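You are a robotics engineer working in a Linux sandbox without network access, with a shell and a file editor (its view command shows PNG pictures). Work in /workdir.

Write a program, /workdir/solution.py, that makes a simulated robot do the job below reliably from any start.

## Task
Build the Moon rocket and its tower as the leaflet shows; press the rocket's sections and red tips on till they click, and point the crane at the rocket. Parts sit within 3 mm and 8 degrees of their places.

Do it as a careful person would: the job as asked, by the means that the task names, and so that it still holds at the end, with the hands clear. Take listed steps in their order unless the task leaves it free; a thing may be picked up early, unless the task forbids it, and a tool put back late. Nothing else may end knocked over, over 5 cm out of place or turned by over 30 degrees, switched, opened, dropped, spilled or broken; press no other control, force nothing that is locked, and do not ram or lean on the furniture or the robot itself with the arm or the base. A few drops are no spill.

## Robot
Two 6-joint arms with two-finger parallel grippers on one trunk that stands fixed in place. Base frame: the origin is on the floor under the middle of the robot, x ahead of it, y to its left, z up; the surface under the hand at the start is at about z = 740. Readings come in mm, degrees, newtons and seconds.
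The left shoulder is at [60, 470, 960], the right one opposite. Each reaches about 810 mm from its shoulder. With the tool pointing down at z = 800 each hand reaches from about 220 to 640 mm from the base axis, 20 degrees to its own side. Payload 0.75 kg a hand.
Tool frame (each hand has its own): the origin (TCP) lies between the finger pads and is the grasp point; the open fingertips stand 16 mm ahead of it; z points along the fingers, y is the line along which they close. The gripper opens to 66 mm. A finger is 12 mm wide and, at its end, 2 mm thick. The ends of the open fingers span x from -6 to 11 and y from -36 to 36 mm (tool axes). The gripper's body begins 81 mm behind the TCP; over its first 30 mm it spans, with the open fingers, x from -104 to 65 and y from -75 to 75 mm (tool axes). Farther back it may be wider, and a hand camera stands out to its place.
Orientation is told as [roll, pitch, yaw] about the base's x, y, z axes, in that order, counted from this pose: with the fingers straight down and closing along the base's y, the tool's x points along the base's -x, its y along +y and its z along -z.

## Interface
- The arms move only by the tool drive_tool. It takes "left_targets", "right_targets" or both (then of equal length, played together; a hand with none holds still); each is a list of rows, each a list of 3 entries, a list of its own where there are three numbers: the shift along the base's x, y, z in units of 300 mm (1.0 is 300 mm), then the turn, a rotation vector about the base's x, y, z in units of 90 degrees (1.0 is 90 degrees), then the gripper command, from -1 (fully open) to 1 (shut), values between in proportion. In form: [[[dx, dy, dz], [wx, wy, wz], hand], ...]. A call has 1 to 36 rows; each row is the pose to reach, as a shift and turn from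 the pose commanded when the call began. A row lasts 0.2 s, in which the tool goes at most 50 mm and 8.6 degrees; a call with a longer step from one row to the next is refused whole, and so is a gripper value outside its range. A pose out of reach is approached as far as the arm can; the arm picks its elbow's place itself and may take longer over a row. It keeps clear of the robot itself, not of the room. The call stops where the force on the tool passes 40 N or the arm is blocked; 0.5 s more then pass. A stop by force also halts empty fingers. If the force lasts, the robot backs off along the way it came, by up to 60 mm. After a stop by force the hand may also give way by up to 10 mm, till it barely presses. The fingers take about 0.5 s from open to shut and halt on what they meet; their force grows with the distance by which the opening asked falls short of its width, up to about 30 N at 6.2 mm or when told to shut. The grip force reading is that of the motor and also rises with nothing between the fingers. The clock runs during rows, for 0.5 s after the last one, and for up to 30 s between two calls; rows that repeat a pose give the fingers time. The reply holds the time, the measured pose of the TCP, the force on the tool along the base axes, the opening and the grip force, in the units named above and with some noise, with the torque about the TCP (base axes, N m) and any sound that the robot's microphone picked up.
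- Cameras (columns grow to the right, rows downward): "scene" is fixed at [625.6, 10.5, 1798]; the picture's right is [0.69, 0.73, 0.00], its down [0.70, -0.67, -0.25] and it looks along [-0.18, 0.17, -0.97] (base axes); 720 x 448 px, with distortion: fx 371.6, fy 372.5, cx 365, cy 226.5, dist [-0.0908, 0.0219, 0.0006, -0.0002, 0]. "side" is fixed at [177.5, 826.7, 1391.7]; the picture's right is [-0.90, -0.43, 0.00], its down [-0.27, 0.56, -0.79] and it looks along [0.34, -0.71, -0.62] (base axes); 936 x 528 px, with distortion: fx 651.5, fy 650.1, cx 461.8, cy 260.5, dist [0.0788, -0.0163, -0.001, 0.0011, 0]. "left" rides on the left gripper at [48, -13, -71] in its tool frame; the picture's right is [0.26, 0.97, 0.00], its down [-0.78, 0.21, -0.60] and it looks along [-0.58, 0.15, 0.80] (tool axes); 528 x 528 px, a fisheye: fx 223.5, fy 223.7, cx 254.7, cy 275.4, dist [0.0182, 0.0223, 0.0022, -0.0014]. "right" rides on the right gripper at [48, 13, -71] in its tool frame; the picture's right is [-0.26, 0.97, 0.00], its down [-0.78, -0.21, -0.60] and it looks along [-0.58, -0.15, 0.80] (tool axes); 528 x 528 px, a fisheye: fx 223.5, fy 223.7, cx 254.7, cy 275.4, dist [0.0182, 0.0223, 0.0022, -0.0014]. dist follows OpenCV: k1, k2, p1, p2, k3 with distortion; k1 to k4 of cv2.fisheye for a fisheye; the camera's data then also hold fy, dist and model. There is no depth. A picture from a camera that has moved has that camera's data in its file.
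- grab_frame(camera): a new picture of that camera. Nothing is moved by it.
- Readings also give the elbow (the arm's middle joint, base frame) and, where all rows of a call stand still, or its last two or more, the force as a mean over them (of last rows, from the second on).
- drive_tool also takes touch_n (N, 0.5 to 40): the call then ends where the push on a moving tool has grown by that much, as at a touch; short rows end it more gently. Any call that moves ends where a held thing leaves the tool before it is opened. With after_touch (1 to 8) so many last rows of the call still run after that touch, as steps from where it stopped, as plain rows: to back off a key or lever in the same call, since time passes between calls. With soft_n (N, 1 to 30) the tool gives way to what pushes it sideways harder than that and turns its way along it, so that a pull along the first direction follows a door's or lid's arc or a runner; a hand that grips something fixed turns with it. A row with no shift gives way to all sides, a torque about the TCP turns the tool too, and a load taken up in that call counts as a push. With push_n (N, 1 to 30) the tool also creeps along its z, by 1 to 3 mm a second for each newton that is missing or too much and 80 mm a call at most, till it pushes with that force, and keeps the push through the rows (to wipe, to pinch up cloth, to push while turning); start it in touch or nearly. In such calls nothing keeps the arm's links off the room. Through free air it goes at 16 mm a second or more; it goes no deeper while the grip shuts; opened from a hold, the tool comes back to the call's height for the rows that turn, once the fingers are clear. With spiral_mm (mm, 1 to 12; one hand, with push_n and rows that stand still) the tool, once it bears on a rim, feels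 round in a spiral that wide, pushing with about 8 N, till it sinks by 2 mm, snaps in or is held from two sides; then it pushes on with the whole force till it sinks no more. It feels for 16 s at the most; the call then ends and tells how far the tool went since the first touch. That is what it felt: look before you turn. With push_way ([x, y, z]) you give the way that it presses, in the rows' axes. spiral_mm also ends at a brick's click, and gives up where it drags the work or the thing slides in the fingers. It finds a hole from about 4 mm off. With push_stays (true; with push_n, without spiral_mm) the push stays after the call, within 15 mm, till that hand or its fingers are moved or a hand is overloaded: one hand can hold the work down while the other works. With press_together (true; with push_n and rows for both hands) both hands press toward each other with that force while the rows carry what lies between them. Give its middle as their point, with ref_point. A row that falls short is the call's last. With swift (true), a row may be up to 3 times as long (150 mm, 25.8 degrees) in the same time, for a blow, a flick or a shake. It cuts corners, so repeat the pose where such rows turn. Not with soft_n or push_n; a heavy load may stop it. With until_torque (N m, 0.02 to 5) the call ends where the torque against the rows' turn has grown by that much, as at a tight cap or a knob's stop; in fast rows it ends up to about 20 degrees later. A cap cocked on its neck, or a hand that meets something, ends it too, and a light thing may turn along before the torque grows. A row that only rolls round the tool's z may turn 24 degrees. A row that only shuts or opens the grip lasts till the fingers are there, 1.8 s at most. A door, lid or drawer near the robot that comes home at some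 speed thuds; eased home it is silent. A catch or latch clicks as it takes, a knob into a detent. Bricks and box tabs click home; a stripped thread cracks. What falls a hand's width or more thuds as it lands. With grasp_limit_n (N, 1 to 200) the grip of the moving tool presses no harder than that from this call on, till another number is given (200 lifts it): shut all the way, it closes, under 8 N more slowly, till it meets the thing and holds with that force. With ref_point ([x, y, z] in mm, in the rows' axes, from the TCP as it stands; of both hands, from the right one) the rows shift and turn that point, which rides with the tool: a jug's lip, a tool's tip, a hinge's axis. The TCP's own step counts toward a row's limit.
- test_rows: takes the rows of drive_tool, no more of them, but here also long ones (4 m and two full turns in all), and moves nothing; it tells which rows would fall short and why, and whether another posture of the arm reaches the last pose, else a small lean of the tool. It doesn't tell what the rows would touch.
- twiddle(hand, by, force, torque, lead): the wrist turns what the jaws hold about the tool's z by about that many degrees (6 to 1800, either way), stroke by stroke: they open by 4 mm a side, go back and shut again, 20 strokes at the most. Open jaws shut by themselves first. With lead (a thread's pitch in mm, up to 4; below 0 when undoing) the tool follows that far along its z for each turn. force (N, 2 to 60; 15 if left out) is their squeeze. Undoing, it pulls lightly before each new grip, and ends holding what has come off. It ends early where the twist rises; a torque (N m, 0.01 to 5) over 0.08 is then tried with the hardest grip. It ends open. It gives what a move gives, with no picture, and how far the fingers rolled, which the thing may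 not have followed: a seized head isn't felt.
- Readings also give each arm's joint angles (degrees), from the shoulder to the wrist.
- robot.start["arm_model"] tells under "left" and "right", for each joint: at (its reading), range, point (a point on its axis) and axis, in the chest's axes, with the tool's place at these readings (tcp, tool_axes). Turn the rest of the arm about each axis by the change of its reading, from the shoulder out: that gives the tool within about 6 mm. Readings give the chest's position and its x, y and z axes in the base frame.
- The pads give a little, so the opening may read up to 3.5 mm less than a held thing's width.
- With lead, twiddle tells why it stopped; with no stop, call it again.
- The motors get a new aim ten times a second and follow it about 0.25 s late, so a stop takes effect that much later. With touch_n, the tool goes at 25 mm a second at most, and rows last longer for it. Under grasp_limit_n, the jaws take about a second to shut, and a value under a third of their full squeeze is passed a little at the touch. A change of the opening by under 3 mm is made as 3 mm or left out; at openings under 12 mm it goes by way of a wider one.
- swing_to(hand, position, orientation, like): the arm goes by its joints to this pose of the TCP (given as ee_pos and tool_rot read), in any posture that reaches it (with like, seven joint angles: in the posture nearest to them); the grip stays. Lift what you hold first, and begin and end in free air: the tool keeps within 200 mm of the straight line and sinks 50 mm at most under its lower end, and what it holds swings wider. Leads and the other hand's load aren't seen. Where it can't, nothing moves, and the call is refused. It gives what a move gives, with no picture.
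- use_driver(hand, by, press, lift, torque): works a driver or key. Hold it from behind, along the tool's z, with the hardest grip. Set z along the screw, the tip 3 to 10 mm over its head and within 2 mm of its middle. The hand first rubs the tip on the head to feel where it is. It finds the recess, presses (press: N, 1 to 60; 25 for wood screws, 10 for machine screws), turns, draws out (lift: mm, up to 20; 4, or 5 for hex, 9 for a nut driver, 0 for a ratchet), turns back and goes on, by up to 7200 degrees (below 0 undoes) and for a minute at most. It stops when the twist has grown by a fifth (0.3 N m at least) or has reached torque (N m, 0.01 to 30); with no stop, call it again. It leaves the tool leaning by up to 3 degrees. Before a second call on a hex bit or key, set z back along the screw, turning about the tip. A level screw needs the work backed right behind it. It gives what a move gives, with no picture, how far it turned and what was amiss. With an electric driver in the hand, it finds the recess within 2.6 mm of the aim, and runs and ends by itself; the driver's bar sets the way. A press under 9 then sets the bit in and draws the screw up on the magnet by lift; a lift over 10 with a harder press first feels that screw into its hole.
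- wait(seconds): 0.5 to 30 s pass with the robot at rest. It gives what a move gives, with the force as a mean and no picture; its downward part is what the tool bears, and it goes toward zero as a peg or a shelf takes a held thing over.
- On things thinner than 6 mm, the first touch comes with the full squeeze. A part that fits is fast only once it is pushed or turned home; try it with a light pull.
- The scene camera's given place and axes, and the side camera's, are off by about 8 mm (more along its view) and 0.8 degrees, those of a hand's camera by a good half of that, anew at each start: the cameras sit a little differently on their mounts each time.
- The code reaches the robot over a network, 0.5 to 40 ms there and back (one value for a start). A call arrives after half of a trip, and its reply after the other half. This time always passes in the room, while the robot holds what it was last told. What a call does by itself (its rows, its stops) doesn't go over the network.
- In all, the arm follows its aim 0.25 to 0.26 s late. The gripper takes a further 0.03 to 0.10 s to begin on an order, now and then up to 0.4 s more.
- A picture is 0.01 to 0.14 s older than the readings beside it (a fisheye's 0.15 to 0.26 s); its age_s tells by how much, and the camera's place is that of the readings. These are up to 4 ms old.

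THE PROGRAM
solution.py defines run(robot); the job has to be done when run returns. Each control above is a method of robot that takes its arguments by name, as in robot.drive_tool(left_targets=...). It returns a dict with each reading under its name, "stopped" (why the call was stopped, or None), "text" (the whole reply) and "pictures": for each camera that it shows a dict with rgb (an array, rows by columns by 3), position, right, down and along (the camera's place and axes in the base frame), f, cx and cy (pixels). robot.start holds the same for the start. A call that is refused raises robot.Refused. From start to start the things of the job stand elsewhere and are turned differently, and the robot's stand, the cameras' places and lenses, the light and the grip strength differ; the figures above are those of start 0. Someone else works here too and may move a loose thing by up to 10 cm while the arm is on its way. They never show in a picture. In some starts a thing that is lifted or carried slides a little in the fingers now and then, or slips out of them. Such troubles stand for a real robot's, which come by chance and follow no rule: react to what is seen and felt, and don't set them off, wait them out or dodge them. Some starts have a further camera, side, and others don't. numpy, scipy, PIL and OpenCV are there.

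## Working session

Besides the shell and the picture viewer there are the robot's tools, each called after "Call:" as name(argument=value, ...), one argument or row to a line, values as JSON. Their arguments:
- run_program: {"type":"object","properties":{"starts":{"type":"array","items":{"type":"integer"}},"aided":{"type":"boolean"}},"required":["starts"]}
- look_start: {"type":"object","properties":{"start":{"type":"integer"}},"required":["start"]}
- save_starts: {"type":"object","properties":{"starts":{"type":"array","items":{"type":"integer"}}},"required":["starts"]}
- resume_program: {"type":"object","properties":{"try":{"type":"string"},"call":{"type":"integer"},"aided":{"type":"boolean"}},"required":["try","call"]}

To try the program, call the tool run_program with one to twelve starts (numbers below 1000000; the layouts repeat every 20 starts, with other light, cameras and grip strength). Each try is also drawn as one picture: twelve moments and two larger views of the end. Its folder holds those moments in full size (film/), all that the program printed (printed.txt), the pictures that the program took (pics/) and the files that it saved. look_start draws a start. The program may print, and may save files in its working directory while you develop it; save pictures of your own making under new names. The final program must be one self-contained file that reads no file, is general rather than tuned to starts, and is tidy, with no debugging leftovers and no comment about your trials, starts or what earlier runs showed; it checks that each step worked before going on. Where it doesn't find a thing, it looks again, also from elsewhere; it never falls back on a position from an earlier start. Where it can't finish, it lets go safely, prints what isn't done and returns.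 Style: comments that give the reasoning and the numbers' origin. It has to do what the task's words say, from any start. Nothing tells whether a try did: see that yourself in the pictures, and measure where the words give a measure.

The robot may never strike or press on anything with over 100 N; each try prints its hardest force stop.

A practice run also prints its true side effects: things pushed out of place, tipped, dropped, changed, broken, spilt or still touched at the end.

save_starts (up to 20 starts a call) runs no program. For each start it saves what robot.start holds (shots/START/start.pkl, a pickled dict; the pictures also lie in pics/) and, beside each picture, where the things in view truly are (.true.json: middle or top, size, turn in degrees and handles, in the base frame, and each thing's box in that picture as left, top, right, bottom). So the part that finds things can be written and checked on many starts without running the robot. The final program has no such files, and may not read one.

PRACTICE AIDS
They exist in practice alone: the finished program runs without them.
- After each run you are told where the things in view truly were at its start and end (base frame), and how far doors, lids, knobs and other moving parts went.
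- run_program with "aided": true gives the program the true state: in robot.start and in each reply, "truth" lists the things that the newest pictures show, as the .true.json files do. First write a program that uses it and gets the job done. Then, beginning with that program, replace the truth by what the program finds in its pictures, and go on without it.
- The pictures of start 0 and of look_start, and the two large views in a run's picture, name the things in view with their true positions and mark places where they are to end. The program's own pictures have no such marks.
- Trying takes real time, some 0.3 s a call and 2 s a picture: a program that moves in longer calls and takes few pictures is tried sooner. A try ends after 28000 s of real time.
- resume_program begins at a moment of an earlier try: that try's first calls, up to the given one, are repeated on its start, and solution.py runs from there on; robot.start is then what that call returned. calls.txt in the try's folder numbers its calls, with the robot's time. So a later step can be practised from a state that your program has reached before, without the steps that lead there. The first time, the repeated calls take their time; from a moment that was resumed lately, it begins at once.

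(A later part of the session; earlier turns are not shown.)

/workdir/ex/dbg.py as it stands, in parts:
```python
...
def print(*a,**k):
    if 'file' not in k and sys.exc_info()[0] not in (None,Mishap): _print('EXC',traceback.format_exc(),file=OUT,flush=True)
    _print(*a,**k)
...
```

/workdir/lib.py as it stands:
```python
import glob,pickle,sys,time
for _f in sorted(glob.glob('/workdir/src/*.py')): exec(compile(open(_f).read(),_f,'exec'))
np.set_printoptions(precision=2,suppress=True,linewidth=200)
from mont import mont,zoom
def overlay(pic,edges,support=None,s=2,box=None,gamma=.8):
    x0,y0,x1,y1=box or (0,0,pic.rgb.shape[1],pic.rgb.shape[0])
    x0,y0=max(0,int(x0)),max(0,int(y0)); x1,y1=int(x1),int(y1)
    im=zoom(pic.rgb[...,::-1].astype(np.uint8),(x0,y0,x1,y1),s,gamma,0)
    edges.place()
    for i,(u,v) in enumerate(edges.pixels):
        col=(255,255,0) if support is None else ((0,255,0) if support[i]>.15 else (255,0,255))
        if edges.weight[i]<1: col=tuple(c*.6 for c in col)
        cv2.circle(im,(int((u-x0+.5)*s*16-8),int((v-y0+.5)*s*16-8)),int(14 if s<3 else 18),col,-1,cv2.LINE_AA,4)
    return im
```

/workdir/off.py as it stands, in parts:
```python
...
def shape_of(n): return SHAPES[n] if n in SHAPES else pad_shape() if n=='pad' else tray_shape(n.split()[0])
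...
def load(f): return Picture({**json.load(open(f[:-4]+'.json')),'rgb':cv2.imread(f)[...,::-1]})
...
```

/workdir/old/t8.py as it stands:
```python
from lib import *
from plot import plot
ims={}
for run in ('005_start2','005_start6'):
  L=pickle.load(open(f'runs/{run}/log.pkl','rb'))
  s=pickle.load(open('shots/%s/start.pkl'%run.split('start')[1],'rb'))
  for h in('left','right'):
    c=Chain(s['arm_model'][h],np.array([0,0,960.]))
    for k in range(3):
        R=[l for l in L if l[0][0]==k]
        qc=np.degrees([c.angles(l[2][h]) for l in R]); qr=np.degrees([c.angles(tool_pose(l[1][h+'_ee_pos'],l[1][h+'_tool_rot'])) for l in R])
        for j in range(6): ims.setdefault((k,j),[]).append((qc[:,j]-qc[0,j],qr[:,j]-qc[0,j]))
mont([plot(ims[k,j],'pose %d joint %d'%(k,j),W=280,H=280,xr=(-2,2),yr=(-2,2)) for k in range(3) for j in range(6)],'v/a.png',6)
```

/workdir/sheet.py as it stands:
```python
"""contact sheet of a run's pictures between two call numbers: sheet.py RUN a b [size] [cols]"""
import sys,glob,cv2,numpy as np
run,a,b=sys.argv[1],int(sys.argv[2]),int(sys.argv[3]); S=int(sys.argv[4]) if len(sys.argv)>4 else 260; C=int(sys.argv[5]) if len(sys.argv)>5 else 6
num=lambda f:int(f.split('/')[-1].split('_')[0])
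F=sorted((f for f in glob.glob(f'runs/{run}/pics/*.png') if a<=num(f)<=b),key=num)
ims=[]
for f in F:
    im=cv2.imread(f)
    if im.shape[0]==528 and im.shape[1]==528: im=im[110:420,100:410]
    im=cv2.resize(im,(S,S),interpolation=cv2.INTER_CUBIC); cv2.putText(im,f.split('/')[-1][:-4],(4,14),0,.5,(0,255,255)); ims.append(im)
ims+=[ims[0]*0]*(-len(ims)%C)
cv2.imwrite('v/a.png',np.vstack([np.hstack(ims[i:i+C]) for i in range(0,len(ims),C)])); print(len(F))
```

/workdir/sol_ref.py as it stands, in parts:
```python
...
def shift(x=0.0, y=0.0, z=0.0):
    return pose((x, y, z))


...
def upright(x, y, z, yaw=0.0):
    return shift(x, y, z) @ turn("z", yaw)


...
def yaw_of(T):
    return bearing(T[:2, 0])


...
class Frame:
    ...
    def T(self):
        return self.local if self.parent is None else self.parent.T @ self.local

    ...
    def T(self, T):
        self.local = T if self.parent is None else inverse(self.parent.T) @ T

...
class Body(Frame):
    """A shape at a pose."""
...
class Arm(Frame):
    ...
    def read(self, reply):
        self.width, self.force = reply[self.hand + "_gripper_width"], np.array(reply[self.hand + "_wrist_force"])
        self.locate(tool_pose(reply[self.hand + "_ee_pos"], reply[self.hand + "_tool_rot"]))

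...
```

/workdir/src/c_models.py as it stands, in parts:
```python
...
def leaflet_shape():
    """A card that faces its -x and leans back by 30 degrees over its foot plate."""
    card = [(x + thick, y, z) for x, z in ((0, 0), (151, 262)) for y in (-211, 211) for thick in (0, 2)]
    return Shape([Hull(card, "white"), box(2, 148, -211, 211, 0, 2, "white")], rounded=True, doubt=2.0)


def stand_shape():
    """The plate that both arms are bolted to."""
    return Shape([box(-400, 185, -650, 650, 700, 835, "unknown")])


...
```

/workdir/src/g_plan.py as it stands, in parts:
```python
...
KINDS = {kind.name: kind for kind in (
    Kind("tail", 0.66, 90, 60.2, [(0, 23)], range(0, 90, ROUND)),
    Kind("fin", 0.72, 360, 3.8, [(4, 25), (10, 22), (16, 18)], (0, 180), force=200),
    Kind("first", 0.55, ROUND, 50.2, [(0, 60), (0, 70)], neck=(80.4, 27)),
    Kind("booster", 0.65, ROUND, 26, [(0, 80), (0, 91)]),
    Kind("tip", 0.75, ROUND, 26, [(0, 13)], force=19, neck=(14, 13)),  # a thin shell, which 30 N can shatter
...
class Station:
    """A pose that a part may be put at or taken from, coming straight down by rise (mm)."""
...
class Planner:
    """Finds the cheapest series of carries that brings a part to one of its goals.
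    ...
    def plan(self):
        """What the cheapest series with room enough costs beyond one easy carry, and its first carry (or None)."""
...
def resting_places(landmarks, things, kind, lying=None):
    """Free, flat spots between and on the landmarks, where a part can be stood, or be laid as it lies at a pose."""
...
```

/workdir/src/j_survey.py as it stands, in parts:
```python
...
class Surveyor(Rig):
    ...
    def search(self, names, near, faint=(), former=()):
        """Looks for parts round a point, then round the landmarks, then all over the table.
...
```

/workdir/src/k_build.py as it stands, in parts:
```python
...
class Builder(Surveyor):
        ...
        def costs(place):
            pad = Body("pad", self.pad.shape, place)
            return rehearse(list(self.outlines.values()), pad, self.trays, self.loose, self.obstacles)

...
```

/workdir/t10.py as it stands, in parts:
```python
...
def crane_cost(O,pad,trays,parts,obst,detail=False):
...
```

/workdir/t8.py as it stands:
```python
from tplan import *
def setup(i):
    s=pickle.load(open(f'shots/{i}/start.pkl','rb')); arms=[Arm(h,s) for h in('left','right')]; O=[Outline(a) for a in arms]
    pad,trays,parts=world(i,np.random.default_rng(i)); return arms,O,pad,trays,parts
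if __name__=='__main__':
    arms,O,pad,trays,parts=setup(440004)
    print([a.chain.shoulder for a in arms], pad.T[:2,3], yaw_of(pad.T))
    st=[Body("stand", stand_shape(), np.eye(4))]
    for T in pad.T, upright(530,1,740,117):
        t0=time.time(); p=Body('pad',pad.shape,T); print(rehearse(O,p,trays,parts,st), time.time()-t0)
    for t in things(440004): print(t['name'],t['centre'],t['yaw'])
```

```bash
cd /workdir && r=059_start430001; awk '/TAKE tip/{c++} c==1' runs/$r/log.txt | awk '/TAKE/{print} /PRESS_HOME/{p=1} p' | cut -c1-150 | head -60; grep -n "MISHAP\|missed\|TAKE\|PRESS\|heard" runs/059_start440004/log.txt | cut -c1-150
```

```text
 158   317 TAKE tip [403. 304. 759.] lean 100 left tilt 62 grip [ 0.  0. 13.] to red tip
 176   356  PRESS_HOME
 177   358   move [-0.2 -0.9 -0.6]  F [ 0.5 -2.5 -2.4]
 178   358   look g 0.89/106 b 0.89/30 p 0.98/227 arm [-0.1  0.   0.1] | tip 0.90/69 [-0.1 -0.1  0.9  0.   0.  -0. ]  
 179   359   move [-0.7  0.9 -0.4]  F [ 0.2  0.5 -2.8]
 180   361   grip 13 -> 18.5 18.7 [ 1.  -0.1  4. ]
 181   362   grip 42.0 -> 41.5 0.0 [ 0.1 -0.   0.5]
 182   364   move [ 0.6  0.5 -0.3]  F [-0.3  4.8  1. ]
 183   364   look g 0.89/110 b 0.86/31 p 0.97/229 arm [-0.2  0.2  0.2] | tip 0.92/75 [-0.3 -0.4  0.2  0.   0.  -0. ]  
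 184   366   grip 13 -> 22.6 18.3 [ 0.7 -1.5  0.5]
 185   367     bear 4 trim [0. 0.] off [ 0.  -1.3 -0.5 -0.   0.1  0. ] F [ 0.8 -3.4  2.9] w 22.6
 186   369     bear 4 trim [-0.   1.1] off [ 0.1 -1.1 -0.5  0.   0.  -0.1] F [ 1.2 -4.7  3.3] w 22.6
 187   370     bear 4 trim [-0.2  1.9] off [-0.1 -0.2 -0.6 -0.   0.  -0.2] F [ 0.4 -5.3  4.3] w 22.6
 188   371     bear 8 trim [-0.1  2.1] off [-0.3  1.3 -0.5 -0.3 -0.2 -0.1] F [ 0.5 -1.3  5.4] w 22.6
 189   373     bear 8 trim [0.2 1.1] off [-0.4  1.5 -0.5 -0.1 -0.1 -0. ] F [-0.1  0.1  6.3] w 22.6
 190   374     bear 8 trim [ 0.5 -0.2] off [-0.5  1.5 -0.5 -0.1 -0.  -0.1] F [-0.1  3.2  5.8] w 22.6
 191   375     bear 12 trim [ 0.9 -1.4] off [-0.1  0.4 -0.6 -0.  -0.   0. ] F [-1.2  3.8  9.9] w 22.6
 192   377     bear 16 trim [ 1.1 -1.7] off [-0.1  0.2 -0.6 -0.1  0.1  0. ] F [-0.9  1.3 14.1] w 22.6
 193   378     bear 20 trim [ 1.2 -1.8] off [-0.1  0.1 -0.7  0.   0.1 -0. ] F [ 0.4  2.2 16.8] w 22.6
 194         !! ['heard: snap']
 194   379     bear 24 trim [ 1.3 -1.9] off [ 0.  -0.1 -1.8  0.   0.2 -0. ] F [ 0.1  1.5 19.7] w 22.6
 195   381     bear 16 trim [ 0.8 -1.2] off [ 0.2 -0.1 -1.8  0.   0.3  0.2] F [ 0.2  0.2 14.2] w 22.8
 196   382     bear 8 trim [ 0.3 -0.6] off [ 0.3 -0.2 -1.7  0.   0.3 -0. ] F [-0.5 -0.1  7.3] w 22.8
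 197   383     bear 0 trim [0. 0.] off [ 0.3  0.3 -1.3  0.1  0.1  0.3] F [-0.5  2.5 -1.3] w 22.8
 198   385   grip 42.0 -> 41.7 0.1 [ 0.2 -0.9 -0.3]
 199   387   move [-0.3 -0.7 -0.4]  F [ 0.2  0.1 -3.3]
 199   387  CONFIRM
 200   387   look g 0.89/105 b 0.85/28 p 1.00/166 arm [-0.1  0.  -0.1] | tip 0.99/69 [-1.8 -1.2 -1.7 -0.5 -1.2 -0. ]  
56:  35   127 TAKE tail [535. 342. 744.] lean 0 left tilt 12 grip [ 0.  0. 23.] to tail section
83:  59   161 TAKE first [628. 345. 744.] lean 0 left tilt 12 grip [ 0.  0. 60.] to first stage
104:  78   190  PRESS SKIPPED
108:  80   192  PRESS_ANEW first stage
114:  85   199  PRESS_HOME
128:  98   214     missed first 0.18/330
131: 100   216     missed first 0.13/324
132: 100       MISHAP the first stage isn't in its place
139: 104   226     missed first 0.12/141
140: 104       MISHAP the first stage isn't in its place any more
153: 112   243 TAKE first [540. 120. 765.] lean 85 left tilt 105 grip [ 0.  0. 60.] to first stage
177: 135   290  PRESS_HOME
194: 150   308     missed first 0.19/181
198: 152   310  PRESS_ANEW first stage
205: 160   326  PRESS_HOME
216: 171         !! ['heard: snap']
224: 177   347 TAKE booster [632. 265. 744.] lean 0 left tilt 24 grip [ 0.  0. 91.] to booster
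252: 202   383 TAKE booster [631. 204. 744.] lean 0 left tilt 24 grip [ 0.  0. 80.] to booster
277: 224   416 TAKE tip [562. 262. 759.] lean 103 left tilt 105 grip [ 0.  0. 13.] to red tip
292: 238       MISHAP the tip sits too far askew in the fingers
308: 252   473 TAKE tip [560. 264. 760.] lean 100 left tilt 90 grip [ 0.  0. 13.] to red tip
327: 270   505  PRESS_HOME
335: 278         !! ['heard: snap']
344: 284   522 TAKE tip [534. 205. 744.] lean 0 left tilt 24 grip [ 0.  0. 13.] to red tip
359: 297   548     missed booster 0.26/40
360: 297       MISHAP the booster isn't in its place
387: 315   582 TAKE tip [576. 122. 740.] lean 0 left tilt 24 grip [ 0.  0. 13.] to red tip
407: 334   610     missed green tray 0.33/42
411: 335   612  PRESS SKIPPED
415: 337   615  PRESS_ANEW red tip
421: 342   622  PRESS_HOME
431: 352         !! ['heard: snap']
440: 360   652 TAKE ring [ 480. -212.  744.] lean 0 right tilt 43 grip [ 0.  0. 14.] to black ring
442: 363   661     missed blue tray 0.23/213
446: 365   663     missed blue tray 0.21/189
453: 370   669     missed blue tray 0.15/158
468: 382   693  PRESS SKIPPED
472: 384   695  PRESS_ANEW black ring
479: 392   717  PRESS_HOME
492: 405         !! ['heard: snap']
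501: 412   749 TAKE tower [ 676. -343.  744.] lean 0 right tilt 34 grip [ 0.  0. 80.] to lower tower section
525: 433   784 TAKE tower [ 674. -282.  744.] lean 0 right tilt 34 grip [ 0.  0. 80.] to upper tower section
551: 456   817 TAKE crane [ 578. -280.  744.] lean 0 right tilt 0 grip [-10.3  -5.7  21. ] to [ 423. -142.  740.]
554: 458   824     missed third 0.32/169
555: 458   824     missed capsule 0.26/94
573: 474   849     missed blue tray 0.10/105
576: 474   849 TAKE crane [ 425. -141.  740.] lean 0 right tilt 43 grip [-10.3   5.7  21. ] to crane
```

```bash
cd /workdir && sed -n '96,132p;170,222p' runs/059_start440004/log.txt | cut -c1-170; python sheet.py 059_start440004 76 185 250 7
```

```text
  71   183  travel left [465.  49. 896.] [-2.  -2.1  2.2] q [-48.  42.  58.   3.  66.   8.] bias [ 0.2  0.1 -0.1  0.   0.1 -0. ]
  72   183   look g 0.91/88 p 0.98/386 arm [-0.1  0.3  0.5] | first 0.55/316 [-0.2 -0.1  0.4  0.2  0.3 -0. ] | tail 0.63/148 [ 0.   0.2 -0.   0.   0.  -0. ] part [-1.5 -2
  73   185   move [1.7 1.1 0.5] part [ 1.5  1.1 13.4 -0.1  0.2 -0. ] F [ 0.  -0.7  1.2]
  74   185   look g 0.91/92 b 0.64/17 p 0.99/419 arm [0.  0.1 0.4] | first 0.57/317 [-0.1  0.3 -0.3 -0.3 -0.3  0.1] | tail 0.66/162 [-0.1  0.1 -0.1  0.   0.  -0. ] part [
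  75   186   move [ 0.4  0.8 -1.8] part [ 0.2  1.  10.6  0.2  0.1  0.1] F [-0.6 -0.6 -0.4]
  76   188   move [-0.4  0.9  0.2] part [-0.6  1.   3.1  0.1  0.1 -0. ] F [-2.3  1.9  0.2]
  77   188   look g 0.90/91 b 0.88/25 p 0.98/437 arm [ 0.6 -0.6  1. ] | first 0.53/317 [-0.2  0.  -0.   0.  -0.2 -0. ] part [ 0.   0.4  3.5 -0.  -0.  -0. ] 
  78   190   grip 66.0 -> 65.7 0.1 [ 0.2  0.1 -0.6]
  78   190  PRESS SKIPPED
  79   192   move [-0.8  0.9 -0.9]  F [ 0.2  0.2 -2.3]
  79   192  CONFIRM
  80   192   look g 0.95/91 b 0.96/55 p 0.98/428 arm [-0.2 -0.  -1. ] | first 0.77/265 [-0.7 -0.3  1.2  0.   0.5 -0. ]  
  80   192  PRESS_ANEW first stage
  81   196  travel left [463.  50. 932.] [-0.2 -0.6  0.9] q [-47.  32.  72.   1.  50.   9.] bias [ 0.1 -0.   0.  -0.  -0.1 -0.1]
  82   196   look g 0.98/65 b 0.69/96 p 0.98/425 arm [-0.8 -0.2 -0.1] | first 0.62/241 [-0.2 -0.2  0.6  0.   0.  -0. ]  
  83   198   move [ 0.5 -0.5  1.3]  F [ 0.6 -1.1  1.4]
  84   198   look g 0.95/63 b 0.76/79 p 0.99/410 arm [ 0.2 -0.3  0.4] | first 0.69/320 [ 0.1 -0.   0.5  0.   0.   0. ]  
  85   199   move [ 1.2 -0.2  1. ]  F [ 0.6 -0.4  0. ]
  85   199  PRESS_HOME
  86   201   move [0.1 0.2 0.4]  F [ 1.4 -1.   1.7]
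  87   201   look g 0.97/67 b 0.72/72 p 0.99/414 arm [-0.2  0.2 -0.1] | first 0.76/330 [-0.1  0.  -0.2  0.   0.   0. ]  
  88   203   grip 27 -> 27.3 0.2 [-1.6  0.4 -3.1]
  89   204   move [-0.9  1.5 -0.5]  F [-1.4  2.  -1. ]
  90   205   move [ 0.3  0.2 -0.5]  F [-4.8  6.1  0.5]
  91   206   move [ 0.6 -1.1  1.1]  F [ 0.6 -1.3  1.4]
  92   207     bear 4 trim [0. 0.] off [-0.5  0.1 -0.3  0.   0.1 -0.2] F [ 0.8 -1.8  1.4] w 27.3
  93   209     bear 8 trim [ 0.4 -0. ] off [-3.   3.2 -6.9  0.9  0.9 -0.2] F [-1.3  2.6  0.9] w 27.3
  94   210     bear 8 trim [ 2.6 -2.4] off [ -3.5   3.8 -16.5   1.5   1.4  -0.1] F [-3.6  4.4  0.7] w 27.3
  95   211     bear 0 trim [0. 0.] off [  1.3  -1.  -13.9   0.   -0.    0.1] F [ 1.9 -1.9  1.2] w 27.3
  96   213   grip 66.0 -> 66.0 0.1 [ 0.2 -0.2 -0. ]
  97   214   move [-1.   0.4 -1.9]  F [ 0.1 -1.2 -2. ]
  98   214   look g 0.94/66 b 0.75/72 p 0.96/418 arm [-0.3 -0.4 -0.5] | first 0.18/330 [-0.3 -0.8  0.   0.   0.  -0. ]  
  98   214     missed first 0.18/330
  99   216   move [-0.8  0.5  0.1]  F [-0.6  0.2 -2.7]
 100   216   look g 0.97/67 b 0.80/76 p 0.97/417 arm [-0.2  0.3  0.1] | first 0.13/324 [ 0.4 -0.3 -0.5  0.   0.   0. ]  
 100   216     missed first 0.13/324
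 100       MISHAP the first stage isn't in its place
 129   283   move [0.6 0.1 2.1] part [ 1.   0.1  5.  -0.1 -0.4  0.2] F [-3.1  5.   4.6]
 130   284   move [0.7 0.2 4.9] part [ 1.2  0.1  5.  -0.2 -0.5  0.4] F [-4.   7.5  6.4]
 131   286     bear 4 trim [0. 0.] off [ 1.   0.9  4.  -0.1 -0.3  0.5] F [-0.1 -1.8  2.4] w 48.0
 132   287     bear 4 trim [-0.8 -0.7] off [ 1.2  1.6  0.3 -0.   0.5  0.3] F [ 1.   0.6 -0.4] w 48.0
 133   288     bear 0 trim [0. 0.] off [1.3 0.8 0.6 0.  0.4 0.1] F [-0.7  1.  -0.7] w 48.0
 134   288   look arm [-0.2 -0.9 -0.3] | first 0.91/198 [-1.5  0.   0.2 -0.   0.7 -0.1] part [ 0.5 -0.   1.3 -0.3  1.2  0. ] 
 135   290   grip 66.0 -> 66.0 0.0 [-0.2 -0.3  1.6]
 135   290  PRESS_HOME
 136   292   move [ 0.1 -1.5  1.7]  F [ 2.  -5.  -3.7]
 137   292   look arm [0.1 0.1 0.1] | first 0.85/181 [ 0.1  0.1 -0.2  0.   0.  -0. ]  
 138   293   move [-0.3 -0.3  1.4]  F [ 1.8 -3.7 -1. ]
 139   294   grip 27 -> 42.2 23.1 [-0.1  0.5 -0.3]
 140   297   move [-2.8 -3.7 10. ]  F [-3.6  3.5  7.5]
 141   298   grip 66.0 -> 66.0 0.1 [ 0.7  1.7 -6.8]
 142   299   move [0.  0.4 0.8]  F [ 1.3 -1.8 -3.5]
 143   299   look arm [-0.  -0.2 -0. ] | first 0.86/185 [-0.1 -0.4  0.   0.   0.   0. ]  
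 144         !! ['stopped in row 2 (left hand): the held thing left the tool; the commanded pose is now the measured one']
 144   301   grip 27 -> 27.3 0.1 [-0.5 -0.7  6.3]
 145   302   move [-0.5 -1.   5.9]  F [-2.7  5.4  7.9]
 146   303   move [-0.7 -1.   5.5]  F [-4.2  3.  10.3]
 147   305   move [-1.  -1.9 10.3]  F [-4.9  4.2 13.5]
 148   307   grip 66.0 -> 66.0 0.2 [ 0.2 -1.  -2.1]
 149   308   move [-0.8 -2.1  3.2]  F [-0.4 -1.7  2.8]
 150   308   look arm [0.1 0.  0.1] | first 0.19/181 [ 0.2  0.  -0.1  0.   0.   0. ]  
 150   308     missed first 0.19/181
 151   310   move [ 1.2  2.1 -8.3]  F [ 1.6 -4.1 -3.5]
 151   310  CONFIRM
 152   310   look arm [-0.  0. -0.] | first 0.80/168 [-0.4  0.   0.6 -0.1  0.1 -0. ]  
 152   310  PRESS_ANEW first stage
 156   323   move [1.  0.6 1.3]  F [ 6.7 -7.3  1.2]
 156   323  travel left [466.  46. 932.] [1.  0.6 1.3] q [-47.  41.  53.   3.  71.   8.] bias [-0.   0.1 -0.  -0.1  0.   0.1]
 157   323   look g 0.99/88 b 0.98/52 p 0.98/427 arm [0.1 0.2 0. ] | first 0.85/157 [-0.   0.4  0.5  0.   0.  -0. ]  
 158   325   move [ 0.7  0.1 -2.1]  F [ 1.  -2.   1.5]
 159   325   look g 0.95/92 b 0.95/55 p 0.99/439 arm [ 0.  -0.2  0.2] | first 0.73/263 [-0.2 -0.2  0.   0.   0.  -0. ]  
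 160   326   move [-0.   0.7 -1.1]  F [ 1.9 -2.5 -2.8]
 160   326  PRESS_HOME
 161   328   move [ 0.9 -0.   0.4]  F [ 0.8 -2.3  1.9]
 162   328   look g 0.96/89 b 0.95/55 p 0.99/438 arm [ 0.  -0.2  0.1] | first 0.63/292 [-0.1  0.3 -0.1  0.   0.   0. ]  
 163   330   grip 27 -> 27.6 0.1 [-1.   0.8 -2. ]
 164   331   move [0.3 0.4 3. ]  F [-2.1  1.9  3.3]
 165   332     bear 4 trim [0. 0.] off [-0.1  0.1 -0.   0.  -0.   0. ] F [0.2 0.1 3.1] w 27.6
 166   334     bear 8 trim [ 0.1 -0.1] off [-0.8  1.  -0.3  0.2  0.1 -0. ] F [-1.8  1.   5.6] w 27.6
 167   335     bear 8 trim [ 0.7 -0.9] off [-1.   1.2 -0.3  0.2  0.2 -0. ] F [-4.1  6.   3.5] w 27.6
 168   336     bear 8 trim [ 1.6 -1.8] off [-0.4  0.5 -0.2  0.3  0.2  0.1] F [-5.1  5.8  4.5] w 27.6
 169   338     bear 12 trim [ 1.9 -2.2] off [-0.1  0.3 -0.3  0.5  0.3  0. ] F [-4.4  5.2  9.8] w 27.6
 170   339     bear 16 trim [ 1.9 -2.4] off [ 0.6  0.  -0.8  0.4  0.4  0.1] F [-3.1  5.3 13.5] w 27.6
 171         !! ['heard: snap']
 171   340     bear 20 trim [ 1.4 -2.5] off [ 0.4  0.3 -1.8  0.5  0.5  0.1] F [-3.   3.3 16.1] w 27.6
 172   342     bear 12 trim [ 0.7 -1.6] off [ 0.7 -0.  -1.5  0.3  0.2  0.1] F [ 1.2 -1.4 13.9] w 27.6
 173   343     bear 4 trim [ 0.  -0.5] off [-0.   0.4 -1.3  0.3  0.2  0.1] F [-1.9  1.   2.9] w 27.6
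 174   344     bear 0 trim [0. 0.] off [ 0.6 -0.5 -0.7 -0.1 -0.2  0.1] F [ 5.  -5.4  4. ] w 27.6
 175   346   grip 66.0 -> 65.4 0.1 [-0.3  0.4  0.1]
 176   347   move [-0.6  0.7 -0.5]  F [ 0.1 -0.8 -3. ]
31
```

View /workdir/v/a.png

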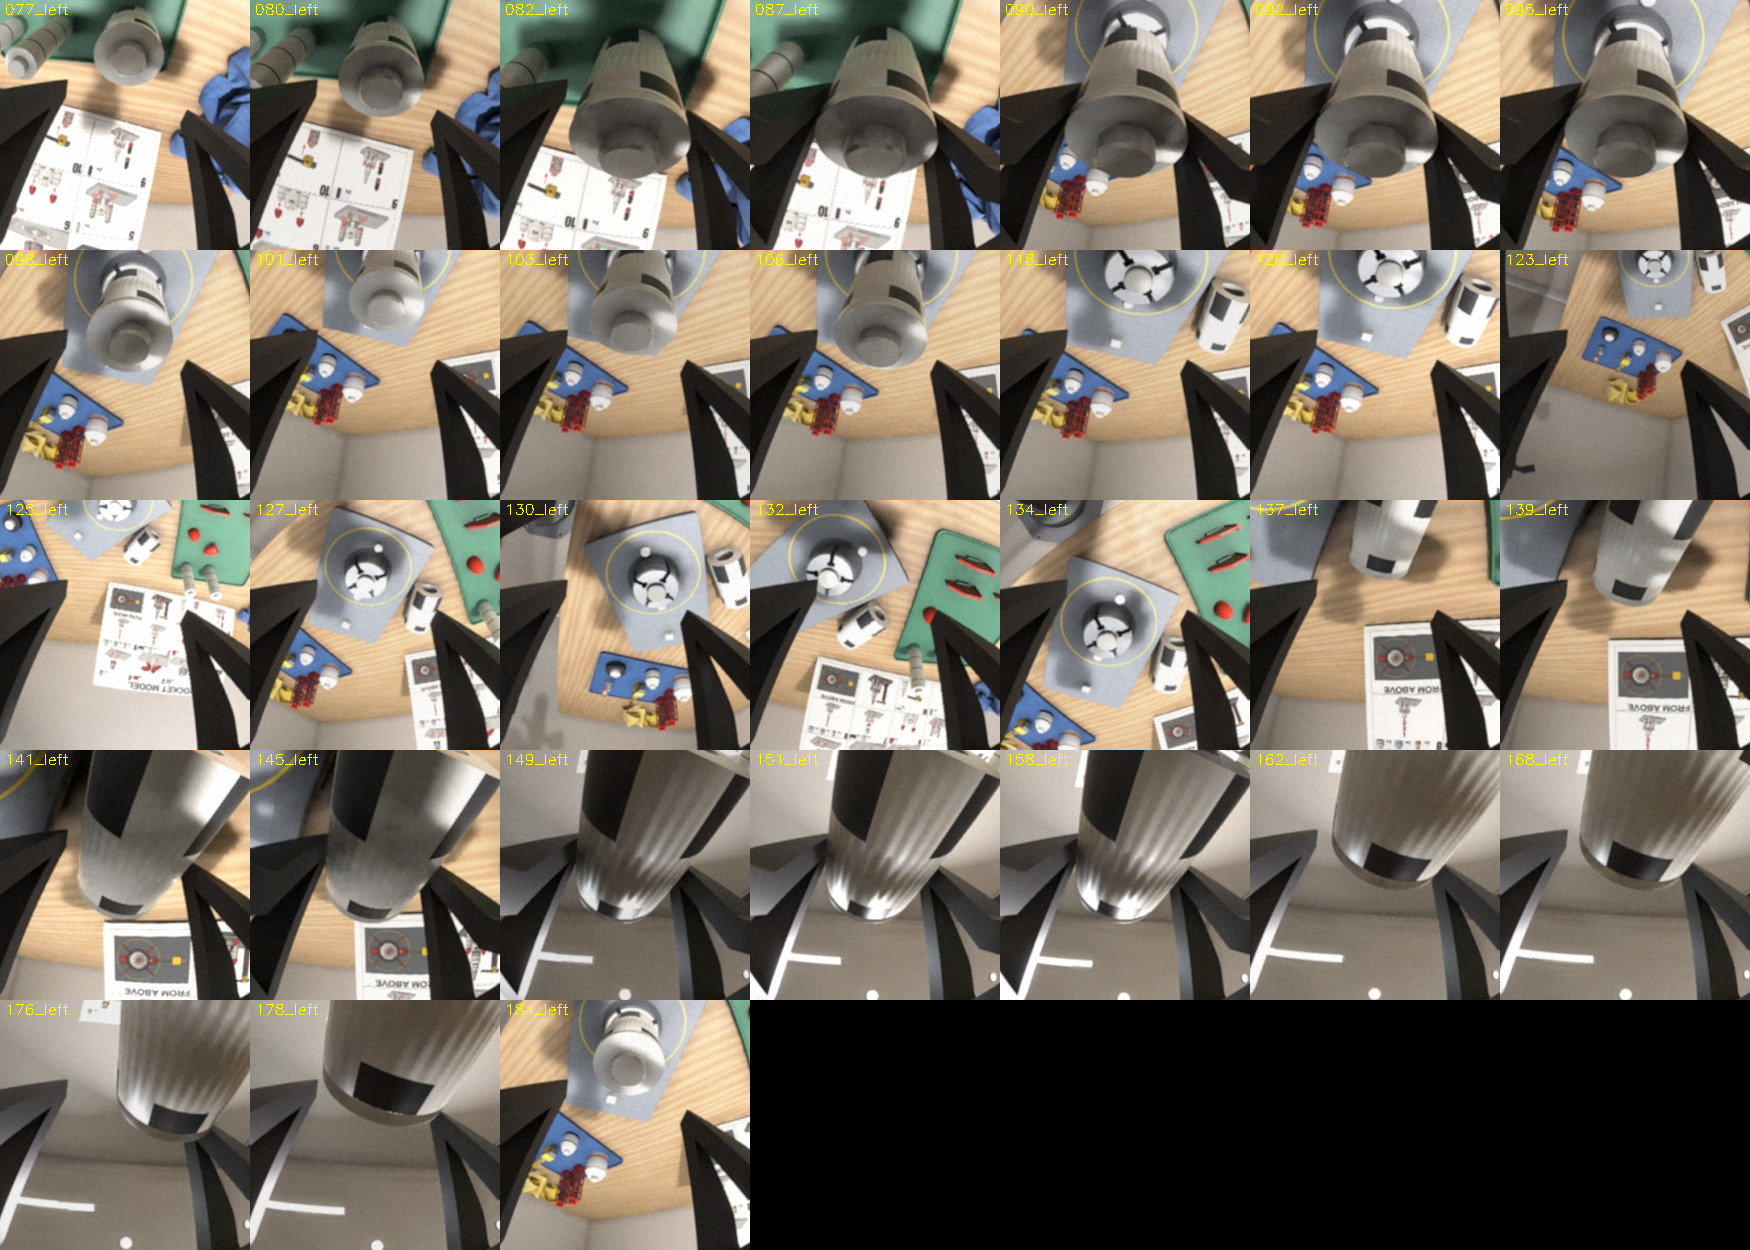

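```bash
cd /workdir && cat > t11.py <<'E'
import re,glob,numpy as np,collections
R=collections.defaultdict(list); vec=lambda s:np.array(s.split(),float)
for f in sorted(glob.glob('runs/04[178]*/log.txt')+glob.glob('runs/05[19]*/log.txt')):
    name=None; on=False; anew=False
    for l in open(f):
        m=re.search(r'TAKE (\w+)',l)
        if m: name=m[1]; on=False; anew=False
        if 'PRESS_ANEW' in l: anew=True
        if 'PRESS_HOME' in l: on=True; z=None
        if 'CONFIRM' in l: on=False
        if not on: continue
        m=re.search(r'  move \[([^\]]*)\]',l)
        if m: z=3.5+vec(m[1])[2]
        m=re.search(r'look.*arm \[([^\]]*)\] \| \w+ \S+ \[([^\]]*)\]',l)
        if m and z is not None: z+=vec(m[1])[2]-vec(m[2])[2]
        m=re.search(r'grip (\S+) -> (\S+) (\S+) \[([^\]]*)\]',l)
        if m and float(m[1])<28: R[name,anew].append((z,vec(m[4])[2],float(m[2]),float(m[3]),f[5:-8]))
for k,v in sorted(R.items()):
    a=np.array([x[:4] for x in v]); e=a[:,0]+a[:,1]
    print(k,len(v),'before %.1f+-%.1f min %.1f | after %.1f+-%.1f'%(a[:,0].mean(),a[:,0].std(),a[:,0].min(),e.mean(),e.std()),'lowest',np.sort(e)[:5].round(1),'gripped',(a[:,3]>5).sum())
E
python t11.py; sed -n '277,296p;344,362p' runs/059_start440004/log.txt | cut -c1-220
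```

```text
('capsule', False) 26 before 3.4+-0.9 min 1.6 | after 4.6+-1.2 lowest [1.7 2.7 2.9 3.6 3.6] gripped 0
('escape', False) 27 before 3.4+-0.8 min 1.7 | after 4.0+-1.3 lowest [0.9 2.1 2.9 2.9 3. ] gripped 27
('first', False) 29 before 3.5+-0.9 min 2.1 | after 4.3+-1.8 lowest [1.6 1.8 2.2 2.3 2.5] gripped 1
('first', True) 7 before 4.0+-0.6 min 2.9 | after 1.7+-0.7 lowest [0.9 1.1 1.1 1.7 2.1] gripped 0
('ring', False) 27 before 3.5+-0.8 min 2.0 | after 4.3+-1.6 lowest [1.9 2.4 2.5 2.6 3.2] gripped 0
('ring', True) 6 before 3.7+-1.1 min 2.3 | after 2.7+-1.0 lowest [0.9 2.2 2.6 2.7 3.6] gripped 0
('second', False) 27 before 3.2+-0.9 min 1.0 | after 4.6+-1.6 lowest [1.4 1.5 2.  3.  3.1] gripped 0
('third', False) 27 before 3.4+-0.9 min 1.5 | after 4.2+-1.4 lowest [2.3 2.3 2.9 2.9 3. ] gripped 0
('tip', False) 66 before 3.5+-0.8 min 0.3 | after 4.5+-1.9 lowest [0.2 2.1 2.1 2.2 2.2] gripped 63
('tip', True) 7 before 3.6+-0.8 min 2.3 | after 2.2+-1.1 lowest [0.1 1.7 1.7 2.5 2.7] gripped 7
 224   416 TAKE tip [562. 262. 759.] lean 103 left tilt 105 grip [ 0.  0. 13.] to red tip
 225   422  travel left [571. 251. 819.] [0.7 2.5 1.7] q [-23.  48.  61.  -0.  68.  29.] bias [-0.1  0.2 -0.3 -0.1  0.2  0.2]
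 226   422   look g 0.51/185 p 0.72/89 arm [-0.3 -0.4 -0.7] | tip 0.96/95 [ 1.2  0.5 -0.2  1.5  1.4 -0.7]  
 227   424   move [ 0.7 -0.2  0.9]  F [0.7 0.1 0.9]
 228   424   look g 0.61/158 p 0.54/54 arm [ 0.  -0.3 -0.4] | tip 0.93/112 [ 0.1 -0.2  0.   0.1  0.2  0.6]  
 229   427   move [-0.8 -1.   0.4]  F [-0.5 -0.2  1.7]
 230   427   look g 0.80/98 p 0.99/11 arm [ 0.1 -0.1 -0.2] | tip 0.90/135 [-0.  -0.2 -0.3  0.8  0.7  0.8]  
 231   428   move [-0.8 -2.   1. ]  F [ 7.7 -2.2 -1.5]
 232   429   move [-0.2 -0.1 -0.4]  F [ 5.7 -1.8 -3.1]
 233   431   grip 0 -> 24.5 18.3 [0.1 0.  0.2]
 234   433   move [ 0.2 -0.3  0.2]  F [ 1.7 -0.6 -3.4]
 235   433   look g 0.73/118 p 0.62/47 arm [-0.2  0.1 -0.1] | tip 0.89/127 [-0.9 -0.1 -0.1 -0.1 -0.4 -0.3]  
 235   433  MOUNT
 237   445  travel left [438.  87. 907.] [-0.   0.8 -1.2] q [ -30.   47.  107. -125.   85.  161.] bias [ 0.   0.  -0.1  0.   0.1 -0.1]
 238   445   look b 0.82/19 arm [-0.2 -1.7  0.3] | tip 0.94/126 [-0.5  0.   0.   0.1  1.2  0.2] | booster 0.77/81 [-0.4  0.4 -0.5  0.   0.   0. ] part [-0.5 -0.1 32.3  1.5 -0.1  0.4] 
 238       MISHAP the tip sits too far askew in the fingers
 238   445  PUT_AWAY
 238   445  SET_DOWN
 240   458  travel left [569. 253. 788.] [2.4 3.6 0.9] q [-22.  48.  68.  -3.  57.  31.] bias [-0.1 -0.   0.1 -0.1 -0.1  0.1]
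 241   458   look g 0.79/130 p 0.63/51 arm [-0.1 -0.1  1. ] | tip 0.90/129 [ 0.3  0.   0.1 -0.1 -0.9 -0.3]  
 284   522 TAKE tip [534. 205. 744.] lean 0 left tilt 24 grip [ 0.  0. 13.] to red tip
 285   531  travel left [534. 206. 825.] [2.2 1.4 2. ] q [-24.  35.  87. -21.  39.  63.] bias [-0.1  0.2 -0.2  0.1  0.1 -0.1]
 286   531   look g 0.92/160 b 0.86/31 p 0.73/198 arm [-0.6  2.1  2.3] | tip 0.98/110 [ 1.3 -0.5  0.   0.   0.   0. ]  
 287   533   move [-0.2  0.2  0.7]  F [ 1.2 -0.5  1.8]
 288   533   look g 0.62/144 b 0.56/33 p 0.72/116 arm [-0.2 -0.2  0.2] | tip 0.98/117 [-0.6  0.6  0.   0.   0.   0. ]  
 289   536   move [0.4 0.4 0.9]  F [-6.4  2.6  5.2]
 290   536   look g 0.64/80 b 0.85/23 p 0.70/47 arm [-0.2 -0.  -1.4] | tip 0.92/118 [-0.   0.4  0.   0.   0.  -0. ]  
 291   538   grip 0 -> 25.1 16.7 [ 1.9 -1.7  0.1]
 292   540   move [-1.7  1.2 -2.7]  F [ 2.1  0.4 -3.2]
 293   540   look g 1.00/93 b 0.71/24 p 0.85/47 arm [-0.2  0.2  0.1] | tip 0.90/118 [-0.7  0.1 -1.  -0.4 -1.1  0.2]  
 293   540  MOUNT
 294   546  travel left [493.  11. 913.] [-0.2 -4.6  1.2] q [-48.  44.  54.   1.  56.   9.] bias [ 0.1  0.1 -0.1 -0.2  0.1  0.2]
 295   546   look g 0.76/37 b 0.52/60 p 0.97/208 arm [ 1.2 -0.2  0.6] | tip 0.94/111 [-0.5  0.1 -0.1 -0.3 -2.3  0.1] | booster 0.62/78 [ 0.1  0.2 -0.1  0.   0.  -0. ] part [ 1.7 -4.9 34.6 -2.  -1.9 -0.3] 
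 296   548   move [ 1.5 -0.7  2. ] part [ 1.6 -0.8 13.8 -0.3 -0.2 -0.1] F [-3.1  2.3  0.8]
 297   548   look g 0.74/46 b 0.49/51 p 0.97/199 arm [-0.1 -0.1 -0.1] | tip 0.88/106 [ 0.1  0.  -0.1 -0.2  0.1  0.1] | booster 0.26/40 [-0.2 -0.3 -0.   0.   0.  -0. ] part [ 1.  -0.5 13.2 -0.  -0.4 -0.2] 
 297   548     missed booster 0.26/40
 297       MISHAP the booster isn't in its place
 297   548  PUT_AWAY
 297   548  SET_DOWN
```

```bash
cd /workdir && cat > t12.py <<'E'
from t10 import *
from off import shape_of
L=pickle.load(open('runs/059_start48/log.pkl','rb'))
import re
lines=open('runs/059_start48/log.txt').read().split('\n')
print([l for l in lines if 'leaflet' in l][:3])
c=int([l for l in lines if "can't be brought" in l][0].split()[0]); l=max((x for x in L if x['call']<=c),key=lambda x:x['call'])
B=[Body(n,shape_of(n),T) for n,T,h in l['bodies']]
arms,O,pad,trays,parts=setup(8)
m=re.search(r'leaflet \S+ \[([^\]]*)\] yaw (\S+)',[l for l in lines if 'leaflet' in l][0]); p=np.array(m[1].split(),float)
obst=[Body("stand", stand_shape(), np.eye(4)),Body('leaflet',leaflet_shape(),upright(*p,float(m[2])))]
for b in B: print(b.name,b.T[:3,3].round(),round(yaw_of(b.T)),end='; ')
print()
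lm=B[:3]; crane=[b for b in B if b.name=='crane'][0]; up=max((b for b in B if b.name=='tower'),key=lambda b:b.T[2,3])
for ob in obst[:1],obst:
  for drop in (),('fin','second','third','capsule','escape'):
    bodies=[b for b in B if b.name not in drop]+ob
    goal=Station(up.T@shift(z=100.2),19.8); rests=resting_places(lm,[b for b in bodies if b is not crane],KINDS['crane'])
    P=Planner(O,crane,[goal],rests,bodies); print(len(ob),len(drop),len(rests),P.plan()[0],'goal',np.sort(P.costs[1].ravel())[:4])
print(crane_cost(O,pad,trays,parts,obst))
E
OMP_NUM_THREADS=1 python t12.py
```

```text
['           FIND leaflet 0.95 [718. 269. 740.] yaw 5 lean 0 views 1 cpu 0.3']
green tray [547. 383. 740.] -1; blue tray [ 541. -168.  740.] 0; pad [538. 127. 740.] -150; first [503. 106. 795.] -105; second [ 633. -107.  744.] 2; tail [503. 106. 762.] -105; tower [603. 163. 861.] -60; tower [602. 163. 762.] -150; booster [542. 128. 762.] -150; ring [503. 106. 876.] -105; third [542. -98. 744.] 1; crane [ 536. -181.  744.] -90; tip [542. 129. 860.] -150; fin [481. 338. 744.] -91; fin [488. 434. 744.] -92; fin [438. 337. 744.] -88; fin [445. 435. 744.] -91; capsule [ 449. -180.  744.] -2; escape [ 450. -236.  744.] 5; booster [464.  84. 762.] -150; tip [464.  84. 859.] -150; 
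1 0 168 inf goal [0.29 0.39 0.41 0.45]
1 5 780 4.884729350140793 goal [0.29 0.39 0.41 0.45]
2 0 72 inf goal [0.29 0.39 0.41 0.45]
2 5 696 4.884729350140793 goal [0.29 0.39 0.41 0.45]
(np.float64(8.876940381539399), 'R+0(0.0,0.0) Lc+54(2.3,2.5)')
```

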